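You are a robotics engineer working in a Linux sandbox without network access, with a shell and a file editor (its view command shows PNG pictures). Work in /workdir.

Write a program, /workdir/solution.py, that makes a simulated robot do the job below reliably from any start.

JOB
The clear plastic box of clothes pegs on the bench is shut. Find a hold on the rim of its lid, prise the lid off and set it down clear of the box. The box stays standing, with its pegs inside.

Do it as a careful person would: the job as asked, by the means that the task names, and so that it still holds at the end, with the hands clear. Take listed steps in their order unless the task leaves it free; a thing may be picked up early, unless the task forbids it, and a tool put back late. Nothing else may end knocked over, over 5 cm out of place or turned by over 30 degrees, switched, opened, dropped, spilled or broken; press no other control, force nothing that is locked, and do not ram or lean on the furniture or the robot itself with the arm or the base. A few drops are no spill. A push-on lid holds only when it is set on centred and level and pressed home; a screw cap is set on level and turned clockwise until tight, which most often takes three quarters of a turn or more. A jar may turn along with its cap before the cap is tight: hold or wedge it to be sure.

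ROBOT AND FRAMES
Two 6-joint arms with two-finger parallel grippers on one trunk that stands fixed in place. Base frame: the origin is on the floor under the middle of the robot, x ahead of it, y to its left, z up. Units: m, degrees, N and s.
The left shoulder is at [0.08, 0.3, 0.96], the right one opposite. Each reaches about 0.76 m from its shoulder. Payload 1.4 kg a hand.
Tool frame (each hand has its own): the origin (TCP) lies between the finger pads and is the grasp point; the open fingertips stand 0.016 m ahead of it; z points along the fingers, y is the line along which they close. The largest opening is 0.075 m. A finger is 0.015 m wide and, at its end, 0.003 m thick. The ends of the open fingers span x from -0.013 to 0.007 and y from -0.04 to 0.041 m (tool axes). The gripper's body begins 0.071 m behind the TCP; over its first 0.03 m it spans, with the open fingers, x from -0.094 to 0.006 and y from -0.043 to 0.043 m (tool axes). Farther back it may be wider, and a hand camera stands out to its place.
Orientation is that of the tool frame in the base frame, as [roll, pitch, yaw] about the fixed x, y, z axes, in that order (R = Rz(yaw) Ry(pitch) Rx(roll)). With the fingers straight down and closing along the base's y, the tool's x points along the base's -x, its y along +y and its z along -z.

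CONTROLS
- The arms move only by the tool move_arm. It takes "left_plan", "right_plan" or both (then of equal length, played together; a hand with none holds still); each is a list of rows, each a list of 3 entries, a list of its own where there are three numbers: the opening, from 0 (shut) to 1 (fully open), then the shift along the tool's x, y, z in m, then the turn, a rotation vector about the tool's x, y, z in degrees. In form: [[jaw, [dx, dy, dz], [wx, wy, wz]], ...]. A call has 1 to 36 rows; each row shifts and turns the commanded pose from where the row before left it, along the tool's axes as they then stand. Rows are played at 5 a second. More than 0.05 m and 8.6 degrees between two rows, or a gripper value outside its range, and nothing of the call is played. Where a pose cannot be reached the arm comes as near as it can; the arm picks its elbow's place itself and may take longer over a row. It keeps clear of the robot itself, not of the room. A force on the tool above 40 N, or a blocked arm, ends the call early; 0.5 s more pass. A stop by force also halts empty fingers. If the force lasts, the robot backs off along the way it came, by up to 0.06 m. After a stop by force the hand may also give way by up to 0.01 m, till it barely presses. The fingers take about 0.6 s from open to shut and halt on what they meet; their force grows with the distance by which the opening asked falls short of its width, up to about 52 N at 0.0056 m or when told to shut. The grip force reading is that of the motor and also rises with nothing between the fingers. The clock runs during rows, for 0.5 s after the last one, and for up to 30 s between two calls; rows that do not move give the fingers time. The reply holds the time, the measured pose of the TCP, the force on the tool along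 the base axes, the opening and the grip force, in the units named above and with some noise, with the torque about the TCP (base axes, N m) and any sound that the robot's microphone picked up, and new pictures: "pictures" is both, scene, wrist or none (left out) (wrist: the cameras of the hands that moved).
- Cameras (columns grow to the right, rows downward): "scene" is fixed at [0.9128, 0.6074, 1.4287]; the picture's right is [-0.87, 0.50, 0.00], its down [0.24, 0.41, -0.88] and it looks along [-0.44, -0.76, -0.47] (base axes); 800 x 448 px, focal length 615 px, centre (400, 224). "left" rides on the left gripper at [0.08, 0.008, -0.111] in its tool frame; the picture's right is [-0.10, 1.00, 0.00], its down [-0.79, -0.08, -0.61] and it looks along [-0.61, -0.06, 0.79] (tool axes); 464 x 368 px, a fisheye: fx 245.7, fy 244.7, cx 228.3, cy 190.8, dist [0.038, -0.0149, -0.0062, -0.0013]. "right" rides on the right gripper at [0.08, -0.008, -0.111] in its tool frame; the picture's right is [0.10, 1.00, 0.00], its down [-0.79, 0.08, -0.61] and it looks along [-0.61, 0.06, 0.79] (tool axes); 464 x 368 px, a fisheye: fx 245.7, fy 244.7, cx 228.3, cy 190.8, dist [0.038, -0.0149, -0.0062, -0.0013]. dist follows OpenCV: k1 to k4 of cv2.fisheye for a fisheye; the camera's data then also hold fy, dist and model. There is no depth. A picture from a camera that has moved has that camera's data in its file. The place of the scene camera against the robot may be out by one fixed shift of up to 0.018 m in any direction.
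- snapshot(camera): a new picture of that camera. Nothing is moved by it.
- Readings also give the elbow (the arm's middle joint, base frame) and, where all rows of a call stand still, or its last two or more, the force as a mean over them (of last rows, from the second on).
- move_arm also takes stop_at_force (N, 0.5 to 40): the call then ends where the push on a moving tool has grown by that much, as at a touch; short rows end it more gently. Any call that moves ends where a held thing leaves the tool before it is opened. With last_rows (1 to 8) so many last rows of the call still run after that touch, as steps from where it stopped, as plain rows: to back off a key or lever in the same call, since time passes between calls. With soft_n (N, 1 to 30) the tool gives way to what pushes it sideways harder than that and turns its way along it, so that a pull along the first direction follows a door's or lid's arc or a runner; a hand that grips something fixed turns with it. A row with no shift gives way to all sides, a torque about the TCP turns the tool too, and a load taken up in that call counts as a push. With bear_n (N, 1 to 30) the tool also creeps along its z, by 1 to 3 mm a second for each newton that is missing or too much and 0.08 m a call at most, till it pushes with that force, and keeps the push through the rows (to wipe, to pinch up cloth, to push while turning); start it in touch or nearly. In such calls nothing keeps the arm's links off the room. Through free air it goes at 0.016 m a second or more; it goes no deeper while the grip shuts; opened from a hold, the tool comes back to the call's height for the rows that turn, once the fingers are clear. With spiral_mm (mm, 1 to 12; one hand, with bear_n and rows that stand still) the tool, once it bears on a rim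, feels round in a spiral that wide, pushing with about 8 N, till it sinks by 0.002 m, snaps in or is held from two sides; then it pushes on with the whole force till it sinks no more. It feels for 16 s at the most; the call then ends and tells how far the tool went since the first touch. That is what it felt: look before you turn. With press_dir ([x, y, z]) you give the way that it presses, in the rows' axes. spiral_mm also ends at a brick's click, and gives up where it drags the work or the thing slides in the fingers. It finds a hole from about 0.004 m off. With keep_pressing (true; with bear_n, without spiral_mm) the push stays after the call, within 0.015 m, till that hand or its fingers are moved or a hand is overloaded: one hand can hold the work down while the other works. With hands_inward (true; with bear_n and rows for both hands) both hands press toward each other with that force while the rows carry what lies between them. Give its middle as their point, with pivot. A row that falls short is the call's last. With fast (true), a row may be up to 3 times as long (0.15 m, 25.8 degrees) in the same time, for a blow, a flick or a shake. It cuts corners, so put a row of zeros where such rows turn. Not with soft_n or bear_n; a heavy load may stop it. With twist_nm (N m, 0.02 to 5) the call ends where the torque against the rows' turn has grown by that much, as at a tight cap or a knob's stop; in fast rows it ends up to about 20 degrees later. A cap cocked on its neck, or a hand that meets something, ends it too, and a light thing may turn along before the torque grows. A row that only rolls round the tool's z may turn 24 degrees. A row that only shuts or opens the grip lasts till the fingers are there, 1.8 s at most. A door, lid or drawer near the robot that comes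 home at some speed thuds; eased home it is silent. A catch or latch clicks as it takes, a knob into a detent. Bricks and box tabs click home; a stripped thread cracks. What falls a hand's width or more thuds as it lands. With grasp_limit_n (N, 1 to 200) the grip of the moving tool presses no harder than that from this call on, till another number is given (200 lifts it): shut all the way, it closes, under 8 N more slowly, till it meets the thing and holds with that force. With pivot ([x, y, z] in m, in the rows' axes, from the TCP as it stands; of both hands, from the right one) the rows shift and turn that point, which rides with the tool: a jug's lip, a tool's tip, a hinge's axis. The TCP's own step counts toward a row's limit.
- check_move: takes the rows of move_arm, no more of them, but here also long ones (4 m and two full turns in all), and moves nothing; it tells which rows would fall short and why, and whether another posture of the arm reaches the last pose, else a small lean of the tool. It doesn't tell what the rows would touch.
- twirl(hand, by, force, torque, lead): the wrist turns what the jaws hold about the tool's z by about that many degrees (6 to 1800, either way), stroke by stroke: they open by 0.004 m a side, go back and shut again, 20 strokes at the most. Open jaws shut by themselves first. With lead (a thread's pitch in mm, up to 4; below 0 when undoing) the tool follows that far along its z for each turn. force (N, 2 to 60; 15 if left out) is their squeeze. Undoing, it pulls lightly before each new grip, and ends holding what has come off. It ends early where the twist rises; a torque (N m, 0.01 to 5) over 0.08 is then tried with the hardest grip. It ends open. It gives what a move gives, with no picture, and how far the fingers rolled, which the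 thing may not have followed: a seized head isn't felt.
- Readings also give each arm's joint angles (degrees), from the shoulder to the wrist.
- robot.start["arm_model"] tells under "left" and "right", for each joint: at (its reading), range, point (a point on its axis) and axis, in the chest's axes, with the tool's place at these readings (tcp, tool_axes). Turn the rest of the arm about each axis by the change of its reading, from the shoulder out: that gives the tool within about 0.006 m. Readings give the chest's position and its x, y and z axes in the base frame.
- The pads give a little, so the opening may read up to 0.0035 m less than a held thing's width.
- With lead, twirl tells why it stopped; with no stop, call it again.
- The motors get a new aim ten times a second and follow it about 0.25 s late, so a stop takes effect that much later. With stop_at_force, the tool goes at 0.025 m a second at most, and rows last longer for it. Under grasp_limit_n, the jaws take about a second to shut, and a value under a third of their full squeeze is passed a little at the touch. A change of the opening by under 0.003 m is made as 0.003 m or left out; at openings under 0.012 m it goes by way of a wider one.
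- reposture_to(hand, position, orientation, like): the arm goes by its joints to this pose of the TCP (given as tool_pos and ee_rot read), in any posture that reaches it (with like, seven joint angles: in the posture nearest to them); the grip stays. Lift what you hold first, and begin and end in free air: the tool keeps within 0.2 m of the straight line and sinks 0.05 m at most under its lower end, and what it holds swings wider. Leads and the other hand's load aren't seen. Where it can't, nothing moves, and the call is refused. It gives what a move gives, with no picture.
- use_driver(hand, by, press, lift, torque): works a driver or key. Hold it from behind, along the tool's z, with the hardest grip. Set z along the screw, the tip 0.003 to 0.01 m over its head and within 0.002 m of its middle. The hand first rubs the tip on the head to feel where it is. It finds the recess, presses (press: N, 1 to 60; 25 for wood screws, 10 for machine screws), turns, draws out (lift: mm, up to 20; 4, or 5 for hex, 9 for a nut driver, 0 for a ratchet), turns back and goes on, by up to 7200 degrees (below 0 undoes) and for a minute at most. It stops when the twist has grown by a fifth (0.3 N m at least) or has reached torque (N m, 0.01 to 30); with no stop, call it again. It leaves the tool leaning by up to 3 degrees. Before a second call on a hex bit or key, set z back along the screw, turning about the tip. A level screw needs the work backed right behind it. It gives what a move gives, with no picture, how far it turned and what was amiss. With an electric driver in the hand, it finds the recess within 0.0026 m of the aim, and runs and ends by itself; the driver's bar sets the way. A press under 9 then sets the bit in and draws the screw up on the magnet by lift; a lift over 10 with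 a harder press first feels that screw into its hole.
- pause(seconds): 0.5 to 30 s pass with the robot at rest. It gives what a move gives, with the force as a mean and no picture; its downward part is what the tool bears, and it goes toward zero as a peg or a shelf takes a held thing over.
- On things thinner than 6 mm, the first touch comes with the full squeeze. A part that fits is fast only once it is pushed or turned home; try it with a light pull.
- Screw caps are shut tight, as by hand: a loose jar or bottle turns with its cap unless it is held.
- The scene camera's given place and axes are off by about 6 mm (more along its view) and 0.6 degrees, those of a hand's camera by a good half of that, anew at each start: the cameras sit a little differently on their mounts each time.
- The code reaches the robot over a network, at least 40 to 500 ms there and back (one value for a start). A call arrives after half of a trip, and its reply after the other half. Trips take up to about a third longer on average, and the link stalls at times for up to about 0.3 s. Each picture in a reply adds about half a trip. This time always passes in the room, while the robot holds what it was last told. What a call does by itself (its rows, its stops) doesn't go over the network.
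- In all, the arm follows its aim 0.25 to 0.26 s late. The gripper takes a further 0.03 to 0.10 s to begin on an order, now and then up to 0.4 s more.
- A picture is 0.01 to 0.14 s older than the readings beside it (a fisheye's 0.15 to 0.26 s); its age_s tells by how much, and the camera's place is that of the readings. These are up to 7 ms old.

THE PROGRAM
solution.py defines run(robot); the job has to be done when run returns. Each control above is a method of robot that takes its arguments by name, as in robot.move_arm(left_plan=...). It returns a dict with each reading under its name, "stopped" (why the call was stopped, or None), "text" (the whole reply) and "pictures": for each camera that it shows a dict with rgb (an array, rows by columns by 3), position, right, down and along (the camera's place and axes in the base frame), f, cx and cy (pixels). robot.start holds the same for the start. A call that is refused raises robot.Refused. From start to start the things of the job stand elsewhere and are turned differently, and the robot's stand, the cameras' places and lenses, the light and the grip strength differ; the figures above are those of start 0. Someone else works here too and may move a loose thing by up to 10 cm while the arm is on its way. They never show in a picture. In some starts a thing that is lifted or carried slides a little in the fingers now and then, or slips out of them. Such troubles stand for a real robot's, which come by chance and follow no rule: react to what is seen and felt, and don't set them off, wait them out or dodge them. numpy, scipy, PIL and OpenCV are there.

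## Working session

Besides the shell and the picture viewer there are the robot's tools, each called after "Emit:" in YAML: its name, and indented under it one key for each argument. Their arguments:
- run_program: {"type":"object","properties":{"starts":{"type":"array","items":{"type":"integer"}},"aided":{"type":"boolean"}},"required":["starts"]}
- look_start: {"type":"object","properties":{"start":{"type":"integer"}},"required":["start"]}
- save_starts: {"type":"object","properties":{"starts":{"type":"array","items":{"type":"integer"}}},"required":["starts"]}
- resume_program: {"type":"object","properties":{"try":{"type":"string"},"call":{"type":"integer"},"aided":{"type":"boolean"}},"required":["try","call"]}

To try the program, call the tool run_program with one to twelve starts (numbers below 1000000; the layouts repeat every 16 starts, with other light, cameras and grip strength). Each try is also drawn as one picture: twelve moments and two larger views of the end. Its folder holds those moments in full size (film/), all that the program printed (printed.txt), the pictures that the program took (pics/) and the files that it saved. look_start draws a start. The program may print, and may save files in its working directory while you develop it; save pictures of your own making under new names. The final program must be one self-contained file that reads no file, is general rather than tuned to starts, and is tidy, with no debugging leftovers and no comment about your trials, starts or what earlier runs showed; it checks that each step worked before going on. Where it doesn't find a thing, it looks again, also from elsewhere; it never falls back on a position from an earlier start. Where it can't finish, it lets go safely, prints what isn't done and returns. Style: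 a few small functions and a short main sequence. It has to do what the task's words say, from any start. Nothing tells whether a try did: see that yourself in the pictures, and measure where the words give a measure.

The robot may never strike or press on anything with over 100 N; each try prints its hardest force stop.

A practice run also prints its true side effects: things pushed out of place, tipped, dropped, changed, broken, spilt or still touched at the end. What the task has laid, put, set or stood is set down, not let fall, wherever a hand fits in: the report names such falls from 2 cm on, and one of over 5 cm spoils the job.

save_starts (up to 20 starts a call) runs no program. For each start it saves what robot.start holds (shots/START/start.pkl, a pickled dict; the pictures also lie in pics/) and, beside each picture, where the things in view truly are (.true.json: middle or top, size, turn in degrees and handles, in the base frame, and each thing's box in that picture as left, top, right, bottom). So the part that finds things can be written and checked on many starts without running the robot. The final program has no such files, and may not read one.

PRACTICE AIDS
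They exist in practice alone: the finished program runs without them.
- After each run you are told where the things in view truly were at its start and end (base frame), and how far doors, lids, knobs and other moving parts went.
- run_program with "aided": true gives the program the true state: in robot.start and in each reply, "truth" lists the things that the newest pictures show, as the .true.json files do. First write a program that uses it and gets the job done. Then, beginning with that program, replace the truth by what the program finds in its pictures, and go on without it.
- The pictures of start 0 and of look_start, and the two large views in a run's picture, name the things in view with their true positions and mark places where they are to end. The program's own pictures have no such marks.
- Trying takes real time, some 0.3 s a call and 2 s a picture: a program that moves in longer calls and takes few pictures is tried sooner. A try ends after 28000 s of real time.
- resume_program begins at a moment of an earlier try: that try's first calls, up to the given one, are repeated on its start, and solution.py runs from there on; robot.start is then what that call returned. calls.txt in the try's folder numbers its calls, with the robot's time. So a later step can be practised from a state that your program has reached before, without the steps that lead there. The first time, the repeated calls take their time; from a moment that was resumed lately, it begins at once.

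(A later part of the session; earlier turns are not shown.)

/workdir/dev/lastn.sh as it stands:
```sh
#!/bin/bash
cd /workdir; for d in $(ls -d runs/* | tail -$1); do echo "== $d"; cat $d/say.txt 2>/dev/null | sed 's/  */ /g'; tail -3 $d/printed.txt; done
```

Emit:
run_program:
  starts: [0,4,5,7,2,14]
  aided: true

```text
start 0: the program ran to its end; ended at 12 s after 11 calls; force stops 0; side effects: none; picture: runs/022_start0/film.png
truly, at the start (base frame, m): storage box middle [0.609, -0.072, 0.897], turned 122.0 degrees; peg jaw middle [0.591, -0.144, 0.844], turned to -0.0 degrees (shut 0.0, open 14.0); clothes peg middle [0.591, -0.137, 0.844], turned -145.0 degrees; peg jaw middle [0.583, -0.12, 0.844], turned to -0.0 degrees (shut 0.0, open 14.0); clothes peg middle [0.584, -0.113, 0.844], turned -147.0 degrees; peg jaw middle [0.568, -0.101, 0.844], turned to -0.0 degrees (shut 0.0, open 14.0); clothes peg middle [0.569, -0.094, 0.844], turned -149.0 degrees; peg jaw middle [0.552, -0.082, 0.844], turned to -0.0 degrees (shut 0.0, open 14.0); clothes peg middle [0.554, -0.075, 0.844], turned -151.0 degrees; peg jaw middle [0.545, -0.059, 0.844], turned to -0.0 degrees (shut 0.0, open 14.0); clothes peg middle [0.546, -0.052, 0.844], turned -153.0 degrees; storage box lid middle [0.609, -0.072, 0.96], turned 122.0 degrees; peg jaw middle [0.674, -0.092, 0.844], turned to -0.0 degrees (shut 0.0, open 14.0); peg jaw middle [0.659, -0.074, 0.844], turned to -0.0 degrees (shut 0.0, open 14.0); clothes peg middle [0.675, -0.086, 0.844], turned -152.0 degrees; clothes peg middle [0.66, -0.067, 0.844], turned -145.0 degrees
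truly, at the end (base frame, m): storage box middle [0.615, -0.078, 0.897], turned 121.0 degrees; storage box lid middle [0.615, -0.078, 0.96], turned 121.0 degrees; clothes peg middle [0.552, -0.057, 0.844], turned -154.0 degrees; peg jaw middle [0.55, -0.063, 0.844], turned to -0.0 degrees (shut 0.0, open 14.0); clothes peg middle [0.628, -0.01, 0.844], turned -152.0 degrees; peg jaw middle [0.627, -0.017, 0.844], turned to -0.0 degrees (shut 0.0, open 14.0); clothes peg middle [0.559, -0.08, 0.844], turned -152.0 degrees; peg jaw middle [0.557, -0.087, 0.844], turned to -0.0 degrees (shut 0.0, open 14.0); clothes peg middle [0.643, -0.03, 0.844], turned -149.0 degrees; peg jaw middle [0.642, -0.037, 0.844], turned to -0.0 degrees (shut 0.0, open 14.0); clothes peg middle [0.574, -0.099, 0.844], turned -150.0 degrees; peg jaw middle [0.573, -0.106, 0.844], turned to -0.0 degrees (shut 0.0, open 14.0); clothes peg middle [0.65, -0.053, 0.844], turned -147.0 degrees; peg jaw middle [0.65, -0.061, 0.844], turned to -0.0 degrees (shut 0.0, open 14.0); clothes peg middle [0.589, -0.118, 0.844], turned -148.0 degrees; peg jaw middle [0.588, -0.125, 0.844], turned to -0.0 degrees (shut 0.0, open 14.0)
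truly, parts that move: peg jaw turns from 0 (shut) to 14 (open) degrees: -0 at the start, -0 to -0 on the way, -0 at the end; peg jaw turns from 0 (shut) to 14 (open) degrees: -0 at the start, -0 to -0 on the way, -0 at the end; peg jaw turns from 0 (shut) to 14 (open) degrees: -0 at the start, -0 to -0 on the way, -0 at the end; peg jaw turns from 0 (shut) to 14 (open) degrees: -0 at the start, -0 to -0 on the way, -0 at the end; peg jaw turns from 0 (shut) to 14 (open) degrees: -0 at the start, -0 to -0 on the way, -0 at the end; peg jaw turns from 0 (shut) to 14 (open) degrees: -0 at the start, -0 to -0 on the way, -0 at the end; peg jaw turns from 0 (shut) to 14 (open) degrees: -0 at the start, -0 to -0 on the way, -0 at the end; peg jaw turns from 0 (shut) to 14 (open) degrees: -0 at the start, -0 to -0 on the way, -0 at the end

start 4: the program ran to its end; ended at 40 s after 30 calls; force stops 0; side effects: peg box/cap is still touched; picture: runs/022_start4/film.png
truly, at the start (base frame, m): storage box middle [0.586, -0.089, 0.897], turned 112.0 degrees; peg jaw middle [0.556, -0.157, 0.844], turned to -0.0 degrees (shut 0.0, open 14.0); clothes peg middle [0.558, -0.15, 0.844], turned -155.0 degrees; peg jaw middle [0.552, -0.132, 0.844], turned to -0.0 degrees (shut 0.0, open 14.0); clothes peg middle [0.554, -0.125, 0.844], turned -157.0 degrees; peg jaw middle [0.54, -0.111, 0.844], turned to -0.0 degrees (shut 0.0, open 14.0); clothes peg middle [0.543, -0.104, 0.844], turned -159.0 degrees; peg jaw middle [0.528, -0.09, 0.844], turned to -0.0 degrees (shut 0.0, open 14.0); clothes peg middle [0.531, -0.083, 0.844], turned -161.0 degrees; peg jaw middle [0.525, -0.065, 0.844], turned to -0.0 degrees (shut 0.0, open 14.0); clothes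 peg middle [0.528, -0.058, 0.844], turned -163.0 degrees; storage box lid middle [0.586, -0.089, 0.96], turned 112.0 degrees; peg jaw middle [0.646, -0.12, 0.844], turned to -0.0 degrees (shut 0.0, open 14.0); clothes peg middle [0.649, -0.113, 0.844], turned -161.0 degrees; peg jaw middle [0.635, -0.099, 0.844], turned to -0.0 degrees (shut 0.0, open 14.0); clothes peg middle [0.637, -0.092, 0.844], turned -154.0 degrees
truly, at the end (base frame, m): storage box middle [0.585, -0.084, 0.898], turned 93.0 degrees; storage box lid middle [0.586, -0.085, 0.961], turned 93.0 degrees; peg jaw middle [0.534, -0.137, 0.844], turned to -0.0 degrees (shut 0.0, open 14.0); clothes peg middle [0.54, -0.035, 0.846], turned 178.0 degrees; clothes peg middle [0.538, -0.131, 0.845], turned -174.0 degrees; clothes peg middle [0.629, -0.03, 0.846], turned -180.0 degrees; peg jaw middle [0.535, -0.04, 0.845], turned to -0.0 degrees (shut 0.0, open 14.0); peg jaw middle [0.624, -0.036, 0.845], turned to -0.0 degrees (shut 0.0, open 14.0); peg jaw middle [0.632, -0.133, 0.844], turned to -0.0 degrees (shut 0.0, open 14.0); clothes peg middle [0.535, -0.059, 0.845], turned 180.0 degrees; clothes peg middle [0.636, -0.127, 0.845], turned 180.0 degrees; clothes peg middle [0.633, -0.055, 0.845], turned -178.0 degrees; peg jaw middle [0.539, -0.113, 0.845], turned to -0.0 degrees (shut 0.0, open 14.0); peg jaw middle [0.53, -0.065, 0.845], turned to -0.0 degrees (shut 0.0, open 14.0); peg jaw middle [0.629, -0.06, 0.845], turned to -0.0 degrees (shut 0.0, open 14.0); clothes peg middle [0.543, -0.107, 0.845], turned -176.0 degrees
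truly, parts that move: peg jaw turns from 0 (shut) to 14 (open) degrees: -0 at the start, -0 to -0 on the way, -0 at the end; peg jaw turns from 0 (shut) to 14 (open) degrees: -0 at the start, -0 to -0 on the way, -0 at the end; peg jaw turns from 0 (shut) to 14 (open) degrees: -0 at the start, -0 to -0 on the way, -0 at the end; peg jaw turns from 0 (shut) to 14 (open) degrees: -0 at the start, -0 to -0 on the way, -0 at the end; peg jaw turns from 0 (shut) to 14 (open) degrees: -0 at the start, -0 to -0 on the way, -0 at the end; peg jaw turns from 0 (shut) to 14 (open) degrees: -0 at the start, -0 to -0 on the way, -0 at the end; peg jaw turns from 0 (shut) to 14 (open) degrees: -0 at the start, -0 to -0 on the way, -0 at the end; peg jaw turns from 0 (shut) to 14 (open) degrees: -0 at the start, -0 to -0 on the way, -0 at the end

start 5: the program ran to its end; ended at 62 s after 43 calls; force stops 0; side effects: none; picture: runs/022_start5/film.png
truly, at the start (base frame, m): storage box middle [0.583, -0.004, 0.897], turned -119.0 degrees; peg jaw middle [0.57, 0.063, 0.844], turned to -0.0 degrees (shut 0.0, open 14.0); clothes peg middle [0.563, 0.06, 0.844], turned -33.0 degrees; clothes peg middle [0.518, -0.025, 0.844], turned -32.0 degrees; clothes peg middle [0.596, -0.069, 0.844], turned -34.0 degrees; peg jaw middle [0.56, 0.041, 0.844], turned to -0.0 degrees (shut 0.0, open 14.0); peg jaw middle [0.525, -0.023, 0.844], turned to -0.0 degrees (shut 0.0, open 14.0); clothes peg middle [0.554, 0.038, 0.844], turned -26.0 degrees; peg jaw middle [0.602, -0.067, 0.844], turned to -0.0 degrees (shut 0.0, open 14.0); peg jaw middle [0.551, 0.018, 0.844], turned to -0.0 degrees (shut 0.0, open 14.0); clothes peg middle [0.527, -0.002, 0.844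], turned -30.0 degrees; clothes peg middle [0.544, 0.015, 0.844], turned -28.0 degrees; clothes peg middle [0.613, -0.051, 0.844], turned -32.0 degrees; peg jaw middle [0.534, 0.0, 0.844], turned to -0.0 degrees (shut 0.0, open 14.0); peg jaw middle [0.619, -0.049, 0.844], turned to -0.0 degrees (shut 0.0, open 14.0); clothes peg middle [0.622, -0.028, 0.844], turned -30.0 degrees
truly, at the end (base frame, m): storage box middle [0.572, 0.006, 0.897], turned -93.0 degrees; storage box lid middle [0.625, -0.262, 0.842], turned -129.0 degrees; peg jaw middle [0.531, 0.06, 0.844], turned to -0.0 degrees (shut 0.0, open 14.0); clothes peg middle [0.526, 0.055, 0.844], turned -7.0 degrees; clothes peg middle [0.522, -0.043, 0.844], turned -6.0 degrees; peg jaw middle [0.527, -0.038, 0.844], turned to -0.0 degrees (shut 0.0, open 14.0); peg jaw middle [0.532, 0.036, 0.844], turned to -0.0 degrees (shut 0.0, open 14.0); clothes peg middle [0.521, -0.018, 0.844], turned -4.0 degrees; clothes peg middle [0.527, 0.03, 0.844], turned 0.0 degrees; peg jaw middle [0.526, -0.013, 0.844], turned to -0.0 degrees (shut 0.0, open 14.0); peg jaw middle [0.534, 0.012, 0.844], turned to -0.0 degrees (shut 0.0, open 14.0); clothes peg middle [0.529, 0.006, 0.844], turned -2.0 degrees; clothes peg middle [0.612, -0.048, 0.844], turned -8.0 degrees; peg jaw middle [0.617, -0.043, 0.844], turned to -0.0 degrees (shut 0.0, open 14.0); peg jaw middle [0.629, 0.054, 0.844], turned to -0.0 degrees (shut 0.0, open 14.0); clothes peg middle [0.624, 0.048, 0.844], turned -1.0 degrees
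truly, parts that move: peg jaw turns from 0 (shut) to 14 (open) degrees: -0 at the start, -0 to -0 on the way, -0 at the end; peg jaw turns from 0 (shut) to 14 (open) degrees: -0 at the start, -0 to -0 on the way, -0 at the end; peg jaw turns from 0 (shut) to 14 (open) degrees: -0 at the start, -0 to -0 on the way, -0 at the end; peg jaw turns from 0 (shut) to 14 (open) degrees: -0 at the start, -0 to -0 on the way, -0 at the end; peg jaw turns from 0 (shut) to 14 (open) degrees: -0 at the start, -0 to -0 on the way, -0 at the end; peg jaw turns from 0 (shut) to 14 (open) degrees: -0 at the start, -0 to -0 on the way, -0 at the end; peg jaw turns from 0 (shut) to 14 (open) degrees: -0 at the start, -0 to -0 on the way, -0 at the end; peg jaw turns from 0 (shut) to 14 (open) degrees: -0 at the start, -0 to -0 on the way, -0 at the end

start 7: the program ran to its end; ended at 63 s after 44 calls; force stops 0; side effects: none; picture: runs/022_start7/film.png
truly, at the start (base frame, m): storage box middle [0.665, -0.1, 0.897], turned -93.0 degrees; clothes peg middle [0.616, -0.148, 0.844], turned -6.0 degrees; peg jaw middle [0.621, -0.143, 0.844], turned to -0.0 degrees (shut 0.0, open 14.0); clothes peg middle [0.614, -0.123, 0.844], turned -4.0 degrees; peg jaw middle [0.619, -0.118, 0.844], turned to -0.0 degrees (shut 0.0, open 14.0); clothes peg middle [0.622, -0.1, 0.844], turned -1.0 degrees; peg jaw middle [0.627, -0.094, 0.844], turned to -0.0 degrees (shut 0.0, open 14.0); clothes peg middle [0.62, -0.075, 0.844], turned 1.0 degrees; peg jaw middle [0.625, -0.07, 0.844], turned to -0.0 degrees (shut 0.0, open 14.0); clothes peg middle [0.618, -0.051, 0.844], turned -6.0 degrees; peg jaw middle [0.624, -0.046, 0.844], turned to -0.0 degrees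 (shut 0.0, open 14.0); storage box lid middle [0.665, -0.1, 0.96], turned -93.0 degrees; clothes peg middle [0.705, -0.152, 0.844], turned -8.0 degrees; peg jaw middle [0.71, -0.148, 0.844], turned to -0.0 degrees (shut 0.0, open 14.0); clothes peg middle [0.712, -0.129, 0.844], turned -6.0 degrees; peg jaw middle [0.717, -0.124, 0.844], turned to -0.0 degrees (shut 0.0, open 14.0)
truly, at the end (base frame, m): storage box middle [0.662, -0.1, 0.897], turned -97.0 degrees; storage box lid middle [0.617, 0.175, 0.842], turned -59.0 degrees; clothes peg middle [0.61, -0.147, 0.844], turned -8.0 degrees; peg jaw middle [0.615, -0.142, 0.844], turned to -0.0 degrees (shut 0.0, open 14.0); clothes peg middle [0.61, -0.122, 0.844], turned -6.0 degrees; peg jaw middle [0.615, -0.117, 0.844], turned to -0.0 degrees (shut 0.0, open 14.0); clothes peg middle [0.619, -0.099, 0.844], turned -5.0 degrees; peg jaw middle [0.624, -0.094, 0.844], turned to -0.0 degrees (shut 0.0, open 14.0); clothes peg middle [0.618, -0.074, 0.844], turned -2.0 degrees; peg jaw middle [0.623, -0.068, 0.844], turned to -0.0 degrees (shut 0.0, open 14.0); clothes peg middle [0.618, -0.049, 0.844], turned -9.0 degrees; clothes peg middle [0.698, -0.156, 0.844], turned -12.0 degrees; peg jaw middle [0.704, -0.151, 0.844], turned to -0.0 degrees (shut 0.0, open 14.0); peg jaw middle [0.623, -0.044, 0.844], turned to -0.0 degrees (shut 0.0, open 14.0)
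truly, parts that move: peg jaw turns from 0 (shut) to 14 (open) degrees: -0 at the start, -0 to -0 on the way, -0 at the end; peg jaw turns from 0 (shut) to 14 (open) degrees: -0 at the start, -0 to -0 on the way, -0 at the end; peg jaw turns from 0 (shut) to 14 (open) degrees: -0 at the start, -0 to -0 on the way, -0 at the end; peg jaw turns from 0 (shut) to 14 (open) degrees: -0 at the start, -0 to -0 on the way, -0 at the end; peg jaw turns from 0 (shut) to 14 (open) degrees: -0 at the start, -0 to -0 on the way, -0 at the end; peg jaw turns from 0 (shut) to 14 (open) degrees: -0 at the start, -0 to -0 on the way, -0 at the end; peg jaw turns from 0 (shut) to 14 (open) degrees: -0 at the start, -0 to -0 on the way, -0 at the end; peg jaw turns from 0 (shut) to 14 (open) degrees: -0 at the start, -0 to -0 on the way, -0 at the end

start 2: the program ran to its end; ended at 46 s after 29 calls; force stops 0; side effects: peg box/cap is still touched; picture: runs/022_start2/film.png
truly, at the start (base frame, m): storage box middle [0.59, 0.149, 0.897], turned 104.0 degrees; clothes peg middle [0.537, 0.188, 0.844], turned -171.0 degrees; peg jaw middle [0.533, 0.181, 0.844], turned to -0.0 degrees (shut 0.0, open 14.0); clothes peg middle [0.536, 0.163, 0.844], turned -169.0 degrees; peg jaw middle [0.533, 0.157, 0.844], turned to -0.0 degrees (shut 0.0, open 14.0); clothes peg middle [0.545, 0.14, 0.844], turned -167.0 degrees; peg jaw middle [0.542, 0.134, 0.844], turned to -0.0 degrees (shut 0.0, open 14.0); clothes peg middle [0.554, 0.118, 0.844], turned -165.0 degrees; clothes peg middle [0.623, 0.209, 0.844], turned -169.0 degrees; peg jaw middle [0.551, 0.111, 0.844], turned to -0.0 degrees (shut 0.0, open 14.0); peg jaw middle [0.619, 0.203, 0.844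], turned to -0.0 degrees (shut 0.0, open 14.0); storage box lid middle [0.59, 0.149, 0.96], turned 104.0 degrees; clothes peg middle [0.553, 0.093, 0.844], turned -163.0 degrees; clothes peg middle [0.632, 0.186, 0.844], turned -167.0 degrees; peg jaw middle [0.628, 0.18, 0.844], turned to -0.0 degrees (shut 0.0, open 14.0); peg jaw middle [0.551, 0.086, 0.844], turned to -0.0 degrees (shut 0.0, open 14.0)
truly, at the end (base frame, m): storage box middle [0.605, 0.129, 0.898], turned 101.0 degrees; storage box lid middle [0.605, 0.129, 0.961], turned 101.0 degrees; peg jaw middle [0.563, 0.067, 0.845], turned to -0.0 degrees (shut 0.0, open 14.0); peg jaw middle [0.659, 0.086, 0.845], turned to -0.0 degrees (shut 0.0, open 14.0); clothes peg middle [0.566, 0.073, 0.846], turned -166.0 degrees; clothes peg middle [0.663, 0.092, 0.845], turned -172.0 degrees; peg jaw middle [0.564, 0.092, 0.845], turned to -0.0 degrees (shut 0.0, open 14.0); peg jaw middle [0.652, 0.109, 0.845], turned to -0.0 degrees (shut 0.0, open 14.0); clothes peg middle [0.567, 0.098, 0.845], turned -168.0 degrees; clothes peg middle [0.655, 0.115, 0.845], turned -165.0 degrees; peg jaw middle [0.556, 0.116, 0.845], turned to -0.0 degrees (shut 0.0, open 14.0); peg jaw middle [0.644, 0.133, 0.845], turned to -0.0 degrees (shut 0.0, open 14.0); clothes peg middle [0.559, 0.122, 0.845], turned -170.0 degrees; clothes peg middle [0.647, 0.139, 0.845], turned -167.0 degrees; clothes peg middle [0.553, 0.171, 0.845], turned -174.0 degrees; peg jaw middle [0.549, 0.165, 0.845], turned to -0.0 degrees (shut 0.0, open 14.0)
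truly, parts that move: peg jaw turns from 0 (shut) to 14 (open) degrees: -0 at the start, -0 to -0 on the way, -0 at the end; peg jaw turns from 0 (shut) to 14 (open) degrees: -0 at the start, -0 to -0 on the way, -0 at the end; peg jaw turns from 0 (shut) to 14 (open) degrees: -0 at the start, -0 to -0 on the way, -0 at the end; peg jaw turns from 0 (shut) to 14 (open) degrees: -0 at the start, -0 to -0 on the way, -0 at the end; peg jaw turns from 0 (shut) to 14 (open) degrees: -0 at the start, -0 to -0 on the way, -0 at the end; peg jaw turns from 0 (shut) to 14 (open) degrees: -0 at the start, -0 to -0 on the way, -0 at the end; peg jaw turns from 0 (shut) to 14 (open) degrees: -0 at the start, -0 to -0 on the way, -0 at the end; peg jaw turns from 0 (shut) to 14 (open) degrees: -0 at the start, -0 to -0 on the way, -0 at the end

start 14: the program ran to its end; ended at 53 s after 45 calls; force stops 0; side effects: none; picture: runs/022_start14/film.png
truly, at the start (base frame, m): storage box middle [0.605, -0.108, 0.897], turned -38.0 degrees; clothes peg middle [0.538, -0.119, 0.844], turned 49.0 degrees; peg jaw middle [0.537, -0.112, 0.844], turned to -0.0 degrees (shut 0.0, open 14.0); peg jaw middle [0.557, -0.124, 0.844], turned to -0.0 degrees (shut 0.0, open 14.0); clothes peg middle [0.559, -0.131, 0.844], turned 56.0 degrees; peg jaw middle [0.594, -0.156, 0.844], turned to -0.0 degrees (shut 0.0, open 14.0); peg jaw middle [0.578, -0.136, 0.844], turned to -0.0 degrees (shut 0.0, open 14.0); clothes peg middle [0.595, -0.163, 0.844], turned 52.0 degrees; clothes peg middle [0.58, -0.143, 0.844], turned 54.0 degrees; peg jaw middle [0.615, -0.168, 0.844], turned to -0.0 degrees (shut 0.0, open 14.0); clothes peg middle [0.616, -0.175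, 0.844], turned 50.0 degrees; storage box lid middle [0.605, -0.108, 0.96], turned -38.0 degrees; peg jaw middle [0.612, -0.054, 0.844], turned to -0.0 degrees (shut 0.0, open 14.0); clothes peg middle [0.614, -0.061, 0.844], turned 53.0 degrees; peg jaw middle [0.633, -0.066, 0.844], turned to -0.0 degrees (shut 0.0, open 14.0); clothes peg middle [0.599, -0.041, 0.844], turned 55.0 degrees
truly, at the end (base frame, m): storage box middle [0.602, -0.102, 0.897], turned -17.0 degrees; peg jaw middle [0.539, -0.129, 0.844], turned to -0.0 degrees (shut 0.0, open 14.0); clothes peg middle [0.543, -0.135, 0.844], turned 69.0 degrees; storage box lid middle [0.626, -0.366, 0.842], turned -52.0 degrees; peg jaw middle [0.563, -0.134, 0.844], turned to -0.0 degrees (shut 0.0, open 14.0); clothes peg middle [0.567, -0.14, 0.844], turned 76.0 degrees; peg jaw middle [0.587, -0.138, 0.844], turned to -0.0 degrees (shut 0.0, open 14.0); clothes peg middle [0.591, -0.144, 0.844], turned 74.0 degrees; peg jaw middle [0.609, -0.151, 0.844], turned to -0.0 degrees (shut 0.0, open 14.0); clothes peg middle [0.613, -0.157, 0.844], turned 72.0 degrees; peg jaw middle [0.633, -0.156, 0.844], turned to -0.0 degrees (shut 0.0, open 14.0); clothes peg middle [0.637, -0.162, 0.844], turned 70.0 degrees; peg jaw middle [0.569, -0.036, 0.844], turned to -0.0 degrees (shut 0.0, open 14.0); clothes peg middle [0.573, -0.042, 0.844], turned 75.0 degrees; peg jaw middle [0.59, -0.049, 0.844], turned to -0.0 degrees (shut 0.0, open 14.0); clothes peg middle [0.594, -0.055, 0.844], turned 73.0 degrees
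truly, parts that move: peg jaw turns from 0 (shut) to 14 (open) degrees: -0 at the start, -0 to -0 on the way, -0 at the end; peg jaw turns from 0 (shut) to 14 (open) degrees: -0 at the start, -0 to -0 on the way, -0 at the end; peg jaw turns from 0 (shut) to 14 (open) degrees: -0 at the start, -0 to -0 on the way, -0 at the end; peg jaw turns from 0 (shut) to 14 (open) degrees: -0 at the start, -0 to -0 on the way, -0 at the end; peg jaw turns from 0 (shut) to 14 (open) degrees: -0 at the start, -0 to -0 on the way, -0 at the end; peg jaw turns from 0 (shut) to 14 (open) degrees: -0 at the start, -0 to -0 on the way, -0 at the end; peg jaw turns from 0 (shut) to 14 (open) degrees: -0 at the start, -0 to -0 on the way, -0 at the end; peg jaw turns from 0 (shut) to 14 (open) degrees: -0 at the start, -0 to -0 on the way, -0 at the end
```

```bash
cd /workdir; dev/lastn.sh 6 | grep -v -E '^(look|hover|out|carried|open)'
```

```text
== runs/022_start0
FAILED no hold on the rim
== runs/022_start14
pinched gap 12.6 box [616, -98, 898] -37 t1 lid [617, -99, 961] -37 t1
turned box [608, -106, 899] -19 t1 lid [610, -106, 962] -19 t1
want [ 0.605 -0.108 0. ] 71 turn 19 width 0.236 right
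N10 U0 gap0.057 tip n-99 t-27 z881 lean 2.2 gap 57.0 F 6,-0 B 8,0 
N4 U7 gap0.057 tip n-101 t-24 z894 lean 2.0 gap 57.0 F 4,5 B 4,5 
N14 U6 gap0.060 tip n-96 t-25 z896 lean 2.1 gap 60.6 F 12,8 B 12,4 
N18 U8 gap0.063 tip n-94 t-25 z897 lean 2.3 gap 63.9 F 16,8 B 14,6 
N22 U9 gap0.066 tip n-91 t-25 z898 lean 2.5 gap 65.4 F 20,9 B 18,6 
N26 U10 gap0.069 tip n-89 t-27 z897 lean 2.5 gap 69.9 F 24,10 B 21,9 POP 
N0 U0 gap0.069 tip n-103 t-24 z891 lean 1.9 gap 69.3 F 0,-1 B 2,2 POP 
popped box [602, -102, 897] -17 t0 lid [604, -104, 963] -18 t2
lifted gap 12.6 box [602, -102, 897] -17 t0 lid [603, -104, 982] -18 t4
low gap 12.6 box [602, -102, 897] -17 t0 lid [630, -367, 866] -52 t10
end box [602, -102, 897] -17 t0 lid [626, -366, 842] -52 t0
== runs/022_start2
pinched gap 12.8 box [588, 162, 899] 105 t2 lid [587, 164, 962] 105 t2
turned box [587, 159, 899] 106 t2 lid [587, 161, 962] 106 t2
want [0.59 0.149 0. ] 104 turn 0 width 0.184 right
N10 U0 gap0.057 tip n-84 t-26 z877 lean 3.4 gap 57.0 F 8,0 B 8,0 
N4 U7 gap0.057 tip n-84 t-24 z889 lean 4.2 gap 56.8 F 4,6 B 2,6 
N14 U8 gap0.060 tip n-82 t-25 z889 lean 4.4 gap 59.4 F 8,8 B 9,6 
N18 U9 gap0.063 tip n-81 t-26 z890 lean 4.7 gap 62.9 F 11,10 B 13,7 
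N22 U11 gap0.066 tip n-80 t-27 z892 lean 4.6 gap 65.3 F 15,10 B 16,8 
N26 U13 gap0.069 tip n-80 t-26 z890 lean 4.5 gap 68.6 F 16,9 B 17,9 
N30 U14 gap0.072 tip n-79 t-26 z890 lean 4.3 gap 70.8 F 19,11 B 21,11 
N33 U15 gap0.075 tip n-78 t-26 z890 lean 4.2 gap 73.7 F 22,12 B 24,11 
N0 U0 gap0.075 tip n-112 t-12 z870 lean 2.7 gap 74.8 F 0,-2 B 0,1 
FAILED the lid is still on
== runs/022_start4
pinched gap 13.0 box [590, -97, 898] 112 t0 lid [590, -97, 961] 112 t0
turned box [588, -86, 898] 93 t1 lid [588, -87, 961] 93 t1
want [ 0.586 -0.089 0. ] 92 turn -20 width 0.184 left
N10 U0 gap0.057 tip n-77 t-29 z876 lean 2.9 gap 57.0 F 9,0 B 9,1 
N4 U7 gap0.057 tip n-79 t-24 z891 lean 2.7 gap 56.8 F 4,2 B 4,7 
N14 U8 gap0.060 tip n-76 t-25 z890 lean 2.8 gap 59.2 F 12,8 B 13,6 
N18 U9 gap0.063 tip n-75 t-26 z889 lean 2.7 gap 62.3 F 16,8 B 17,8 
N22 U11 gap0.066 tip n-74 t-26 z886 lean 2.9 gap 65.4 F 20,11 B 19,10 
N26 U13 gap0.069 tip n-72 t-27 z884 lean 2.8 gap 68.3 F 23,10 B 23,12 
N30 U14 gap0.072 tip n-70 t-28 z882 lean 3.0 gap 71.0 F 27,12 B 27,13 
N33 U15 gap0.075 tip n-69 t-29 z880 lean 3.2 gap 73.6 F 29,12 B 29,15 
N0 U0 gap0.075 tip n-79 t-27 z873 lean 2.7 gap 74.9 F -1,-3 B 2,3 
FAILED the lid is still on
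== runs/022_start5
pinched gap 13.3 box [591, 10, 900] -115 t2 lid [589, 11, 963] -115 t2
turned box [574, 8, 897] -94 t0 lid [574, 8, 960] -94 t0
want [ 0.583 -0.004 0. ] 81 turn 20 width 0.184 right
N10 U0 gap0.057 tip n-83 t-29 z870 lean 3.4 gap 56.9 F 8,0 B 7,1 
N4 U7 gap0.057 tip n-84 t-23 z892 lean 4.7 gap 56.9 F 3,6 B 3,6 
N14 U8 gap0.060 tip n-80 t-25 z892 lean 5.6 gap 59.3 F 12,8 B 11,6 
N18 U9 gap0.063 tip n-78 t-27 z891 lean 5.9 gap 63.6 F 16,8 B 14,7 POP 
N0 U0 gap0.063 tip n-84 t-23 z887 lean 5.1 gap 63.2 F 0,-2 B 1,0 POP 
popped box [572, 6, 897] -93 t0 lid [573, 6, 962] -94 t1
lifted gap 12.9 box [572, 6, 897] -93 t0 lid [571, 5, 981] -94 t1
low gap 12.9 box [572, 6, 897] -93 t0 lid [627, -261, 867] -129 t11
end box [572, 6, 897] -93 t0 lid [625, -262, 842] -129 t0
== runs/022_start7
pinched gap 12.6 box [666, -106, 898] -94 t1 lid [666, -107, 961] -94 t1
turned box [664, -103, 898] -94 t1 lid [664, -104, 961] -94 t1
want [ 0.665 -0.1 0. ] 87 turn 0 width 0.184 left
N10 U0 gap0.057 tip n-74 t-31 z873 lean 3.4 gap 57.0 F 7,0 B 8,0 
N4 U7 gap0.057 tip n-75 t-30 z884 lean 3.7 gap 57.2 F 3,5 B 5,6 
N14 U8 gap0.060 tip n-71 t-31 z886 lean 4.1 gap 60.6 F 12,5 B 12,7 
N18 U9 gap0.063 tip n-69 t-31 z887 lean 4.3 gap 62.8 F 17,8 B 16,7 
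N22 U11 gap0.066 tip n-68 t-32 z887 lean 4.3 gap 63.4 F 20,9 B 21,10 
N26 U13 gap0.069 tip n-64 t-35 z886 lean 4.7 gap 69.8 F 23,11 B 23,12 POP 
N0 U0 gap0.069 tip n-74 t-32 z880 lean 3.8 gap 69.4 F -0,-3 B 1,0 POP 
popped box [662, -100, 897] -97 t0 lid [662, -100, 963] -96 t1
lifted gap 12.8 box [662, -100, 897] -97 t0 lid [661, -100, 973] -96 t3
low gap 12.8 box [662, -100, 897] -97 t0 lid [622, 175, 870] -60 t12
end box [662, -100, 897] -97 t0 lid [617, 175, 842] -59 t0
```

```bash
cd /workdir; ls dev runs | head -100; cat dev/core.py
```

```text
dev:
aid.py
build.sh
chk.py
core.py
e1.py
e10.py
e11.py
e12.py
e13.py
e14.py
e15.py
e2.py
e3.py
e4.py
e5.py
e6.py
e7.py
e8.py
e9.py
feas.py
last.sh
lastn.sh
lib.py
mk.sh
mock.py
mont.py
top.py

runs:
002_start15
003_start15
004_start15
005_start15
006_start15
007_start15
008_start15
009_start15
010_start15
011_start15
012_start15
013_start15
014_start13
015_start15
016_start15
017_start15
018_start15
019_start15
020_start15
021_start0
021_start15
021_start9
022_start0
022_start14
022_start2
022_start4
022_start5
022_start7
import numpy as np
import cv2
from scipy.spatial.transform import Rotation

HANDS = ("left", "right")
UP = np.array([0.0, 0.0, 1.0])

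# The bench and the box, in metres.
BENCH_Z = 0.835
LID_SIZE = np.array([0.184, 0.236])
SKIRT_Z, LID_TOP_Z = BENCH_Z + 0.118, BENCH_Z + 0.131
OVERHANG = 0.007
WALL_LEAN = 0.087

# The robot.
OPEN = 0.075
JOINTS = [0, 1, 3, 4, 5, 6]
STIFFNESS = np.array([80.0, 80.0, 80.0, 10.0, 10.0, 10.0])


class Failed(Exception):
    """A step did not work."""


def unit(v):
    return np.asarray(v, float) / np.linalg.norm(v)


def heading(degrees):
    return np.array([np.cos(np.radians(degrees)), np.sin(np.radians(degrees)), 0.0])


def turned(rotvec):
    return Rotation.from_rotvec(rotvec).as_matrix()


def rotvec(R):
    return Rotation.from_matrix(R).as_rotvec()


def frame(z, x):
    """Tool orientation with the fingers along z and the camera's side towards x."""
    z = unit(z)
    x = unit(x - z * (x @ z))
    return np.column_stack([x, np.cross(z, x), z])


def dipped(direction, degrees):
    return direction * np.cos(np.radians(degrees)) - UP * np.sin(np.radians(degrees))


class Arm:
    """One arm: its kinematics, its last readings and the pose it was last told."""

    def __init__(self, name, start):
        model = start["arm_model"][name]
        chest, origin = np.array(start["chest axes"]).T, np.array(start["chest position"])
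        self.name = name
        self.side = 1 if name == "left" else -1
        self.zero = np.radians(model["at"])[JOINTS]
        self.limits = np.radians(model["range"])[JOINTS].T
        self.points = np.array(model["point"])[JOINTS] @ chest.T + origin
        self.axes = np.array([unit(chest @ a) for a in np.array(model["axis"])[JOINTS]])
        self.tool = chest @ model["tcp"] + origin, turned(rotvec(chest @ np.array(model["tool_axes"]).T))
        self.read(start)
        self.aim = self.p, self.R, OPEN

    def read(self, reply):
        self.p = np.array(reply[self.name + "_tool_pos"])
        self.R = Rotation.from_euler("xyz", reply[self.name + "_ee_rot"], degrees=True).as_matrix()
        self.q = np.radians(reply[self.name + "_joint angles"])[JOINTS]
        self.gap = reply[self.name + "_finger_gap"]

    def forward(self, q):
        """Tool position and orientation, and a point on and the direction of each joint's axis."""
        R, t, points, axes = np.eye(3), np.zeros(3), [], []
        for point, axis, turn in zip(self.points, self.axes, turned(self.axes * (q - self.zero)[:, None])):
            points.append(R @ point + t)
            axes.append(R @ axis)
            t, R = t + R @ (point - turn @ point), R @ turn
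        return R @ self.tool[0] + t, R @ self.tool[1], np.array(points), np.array(axes)

    def inverse(self, p, R):
        """Joint angles for a tool pose, and by how much they miss it."""
        q = self.q
        for _ in range(40):
            at, facing, points, axes = self.forward(q)
            miss = np.r_[p - at, 0.2 * rotvec(R @ facing.T)]
            if np.linalg.norm(miss) < 1e-4:
                break
            J = np.vstack([np.cross(axes, at - points).T, 0.2 * axes.T])
            step = np.linalg.solve(J.T @ J + 1e-4 * np.eye(6), J.T @ miss)
            q = np.clip(q + step * min(1.0, 0.4 / np.abs(step).max()), *self.limits)
        return q, np.linalg.norm(miss)

    def pushing(self, p, R, force, at):
        """The pose to command so that the soft arm rests at p, R while it pushes with force at a point."""
        q = self.inverse(p, R)[0]
        points, axes = self.forward(q)[2:]
        return self.forward(q + np.cross(axes, at - points) @ force / STIFFNESS)[:2]


class Rig:
    """Both arms, moved through absolute poses."""

    def __init__(self, robot):
        self.robot = robot
        self.arms = [Arm(name, robot.start) for name in HANDS]
        self.popped = False

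    def move(self, goals, step=0.04, rows=1, hold=0):
        """Move the arms {arm: (position, orientation, gap)} in straight lines; True if nothing stopped them."""
        for arm, (p, R, _) in goals.items():
            shift, turn = np.linalg.norm(p - arm.aim[0]), np.linalg.norm(rotvec(arm.aim[1].T @ R))
            rows = max(rows, int(np.ceil(max(shift / step, np.degrees(turn) / 8))))
        rows = min(rows, 36 - hold)
        plans = {}
        for arm, (p, R, gap) in goals.items():
            p0, R0, _ = arm.aim
            turn = rotvec(R0.T @ R) / rows
            plan = [[gap / OPEN, ((R0 @ turned(turn * i)).T @ (p - p0) / rows).tolist(), np.degrees(turn).tolist()]
                    for i in range(rows)]
            plans[arm.name + "_plan"] = plan + [[gap / OPEN, [0, 0, 0], [0, 0, 0]]] * hold
        reply = self.robot.move_arm(**plans)
        self.popped |= "pop" in reply["text"]
        for arm in self.arms:
            arm.read(reply)
        for arm, goal in goals.items():
            arm.aim = (arm.p, arm.R, goal[2]) if reply["stopped"] else goal
        return not reply["stopped"]

    def pictures(self):
        return {name: self.robot.snapshot(camera=name)["pictures"][name] for name in ("scene",) + HANDS}


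class Grip:
    """How the two hands take the box: the holder pinches the rim on one side, the prier works on the other."""

    def __init__(self, rig, box):
        self.centre = np.array([box[0], box[1], 0.0])
        best = 90 + 1.1 * np.degrees(np.arctan2(box[1], box[0]))
        quarters = np.round((box[2] - best) / 90)
        off = box[2] - best - 90 * quarters
        self.side = 1 if off > 0 else -1
        self.holder, self.prier = rig.arms[::self.side]
        self.width, self.length = LID_SIZE[::-1] if quarters % 2 else LID_SIZE
        self.turn = np.clip(np.clip(off, -8, 8) - off, -20, 20)
        self.skew = abs(off + self.turn)
        self.face(best + off)

    def face(self, degrees):
        self.azimuth = degrees
        self.across = self.side * heading(degrees)
        self.along = heading(degrees - 90)


def look_pose(arm):
    z = dipped(heading(-30 * arm.side), 40)
    return np.array([0.36, 0.33 * arm.side, 1.06]), frame(z, -UP), OPEN


def pinch_pose(grip, off_wall):
    """The holder's pose with its fingers along the rim, so far from the wall."""
    R = frame(dipped(-grip.across + grip.along * np.tan(np.radians(33)), 3), grip.along)
    tip = grip.centre + grip.across * (grip.width / 2 - OVERHANG + off_wall) + UP * (SKIRT_Z + 0.005)
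    return tip - R @ [-0.009, 0, 0.016], R


def pry_pose(grip, off_wall, top, gap):
    """The prier's pose with both fingertips so far from the wall, the upper one at the height top."""
    R = frame(dipped(grip.across + grip.along * np.tan(np.radians(39 + 0.6 * grip.skew)), 2), grip.across + UP * 0.06)
    tip = grip.centre - grip.across * (grip.width / 2 - OVERHANG + off_wall) - grip.along * 0.022 + UP * (top - gap / 2)
    return tip - R @ [0.005, 0, 0.016], R


def pinch_rim(rig, grip):
    arm = grip.holder
    rig.move({arm: (*pinch_pose(grip, -0.016), 0.05)}, step=0.012)
    rig.move({arm: (*arm.aim[:2], 0.0)}, rows=5)
    if not 0.009 < arm.gap < 0.017:
        raise Failed("no hold on the rim")


def turn_box(rig, grip):
    """Slide the box on the bench to where both wrists can bear the load."""
    arm = grip.holder
    p, R = arm.p + grip.across * 0.01, arm.R
    steps = int(np.ceil(abs(grip.turn) / 15))
    for part in np.linspace(0, 1, steps + 1)[min(steps, 1):]:
        turn = turned(UP * np.radians(grip.turn * part))
        rig.move({arm: (grip.centre + turn @ (p - grip.centre), turn @ R, 0.0)}, step=0.01)
    grip.face(grip.azimuth + grip.turn)


def squeeze(rig, grip, rest, push, lift, gap, high=0.0):
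    """The prier pushes on the wall and lifts; the holder bears against it."""
    holder, prier = grip.holder, grip.prier
    (hp, hR), (lower, pR) = rest[holder], rest[prier]
    jaw = pR[:, 1] * np.sign(pR[2, 1])
    force = grip.across * push + UP * lift
    p = lower + jaw * gap / 2 - pR @ [0.005, 0, 0.016]
    goals = {prier: (*prier.pushing(p, pR, force, lower + jaw * gap * high), gap),
             holder: (*holder.pushing(hp, hR, -force, hp + hR @ [-0.025, 0, 0]), 0.0)}
    ok = rig.move(goals, step=0.012, rows=3, hold=2)
    trace(rig, grip, f"N{push:.0f} U{lift:.0f} gap{gap:.3f}")
    return ok


def lower_tip(arm):
    return arm.p + arm.R @ [0.005, -np.sign(arm.R[2, 1]) * arm.gap / 2, 0.016], arm.R


def prise(rig, grip):
    holder, prier = grip.holder, grip.prier
    gap = 0.057
    rig.move({prier: (*pry_pose(grip, 0.0, SKIRT_Z - 0.018, gap), gap)}, step=0.012)
    rest = {holder: (holder.p, holder.R), prier: lower_tip(prier)}
    squeeze(rig, grip, rest, 10, 0, gap, high=0.6)
    rest[prier] = lower_tip(prier)
    squeeze(rig, grip, rest, 4, 7, gap, high=0.6)
    rest[prier] = lower_tip(prier)
    lever = 0.075 / grip.width
    for push in (14, 18, 22, 26, 30, 33):
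        gap += 0.003
        rest[prier] = rest[prier][0] - UP * 0.002, rest[prier][1]
        squeeze(rig, grip, rest, push, push * lever + 2, min(gap, OPEN))
        if rig.popped:
            break
    squeeze(rig, grip, rest, 0, 0, prier.aim[2])
    rig.move({prier: (*pry_pose(grip, 0.06, SKIRT_Z - 0.012, gap), prier.aim[2])}, step=0.02)
    if not rig.popped:
        raise Failed("the lid is still on")


def set_down(rig, grip):
    arm = grip.holder
    p, R = arm.p, arm.R
    rig.move({arm: (p + UP * 0.035, R, 0.0)}, step=0.012)
    trace(rig, grip, "lifted")
    spot = np.array([0.63, grip.centre[1] + grip.side * 0.27, 0.0])
    turn = turned(UP * (np.arctan2(spot[1] - 0.3 * grip.side, spot[0]) - np.radians(10 * grip.side) - np.arctan2(R[1, 2], R[0, 2])))
    p, R = spot + turn @ (p - grip.centre), turn @ R
    rig.move({arm: (p + UP * 0.035, R, 0.0)}, step=0.025)
    trace(rig, grip, "carried")
    tilt = np.cross(UP, R[:, 2])
    low = np.array([p[0], p[1], BENCH_Z + 0.042])
    rig.move({arm: (low, turned(tilt * np.radians(13)) @ R, 0.0)}, step=0.015, hold=1)
    trace(rig, grip, "low")
    rig.move({arm: (low + UP * 0.003, turned(tilt * np.radians(20)) @ R, OPEN)}, rows=5)
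    trace(rig, grip, "open")
    rig.move({arm: (arm.aim[0] - unit(R[:, 2] * [1, 1, 0]) * 0.05, arm.aim[1], OPEN)}, step=0.008)
    trace(rig, grip, "out")


def run(robot):
    rig = Rig(robot)
    try:
        rig.move({arm: look_pose(arm) for arm in rig.arms})
        grip = Grip(rig, find_box(rig, "look"))
        p, R = pinch_pose(grip, 0.05)
        rig.move({grip.holder: (p + UP * 0.05 + grip.across * 0.02, R, 0.05)})
        rig.move({grip.holder: (p, R, 0.05)}, hold=1)
        box = find_box(rig, "hover")
        pinch_rim(rig, grip)
        trace(rig, grip, "pinched")
        turn_box(rig, grip)
        p, R = pry_pose(grip, 0.06, SKIRT_Z - 0.018, 0.057)
        rig.move({grip.prier: (p + UP * 0.06 - grip.across * 0.02, R, 0.057)})
        rig.move({grip.prier: (p, R, 0.057)}, hold=1)
        box = find_box(rig, "turned")
        say("want", grip.centre.round(3), round(grip.azimuth), "turn", round(grip.turn), "width", grip.width, grip.holder.name)
        grip.centre[:2] = box[:2]
        grip.face(grip.azimuth + (box[2] - grip.azimuth + 45) % 90 - 45)
        prise(rig, grip)
        find_box(rig, "popped")
        set_down(rig, grip)
        rig.move({arm: look_pose(arm) for arm in rig.arms})
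        find_box(rig, "end")
    except Failed as why:
        say("FAILED", why)
    dump()
```

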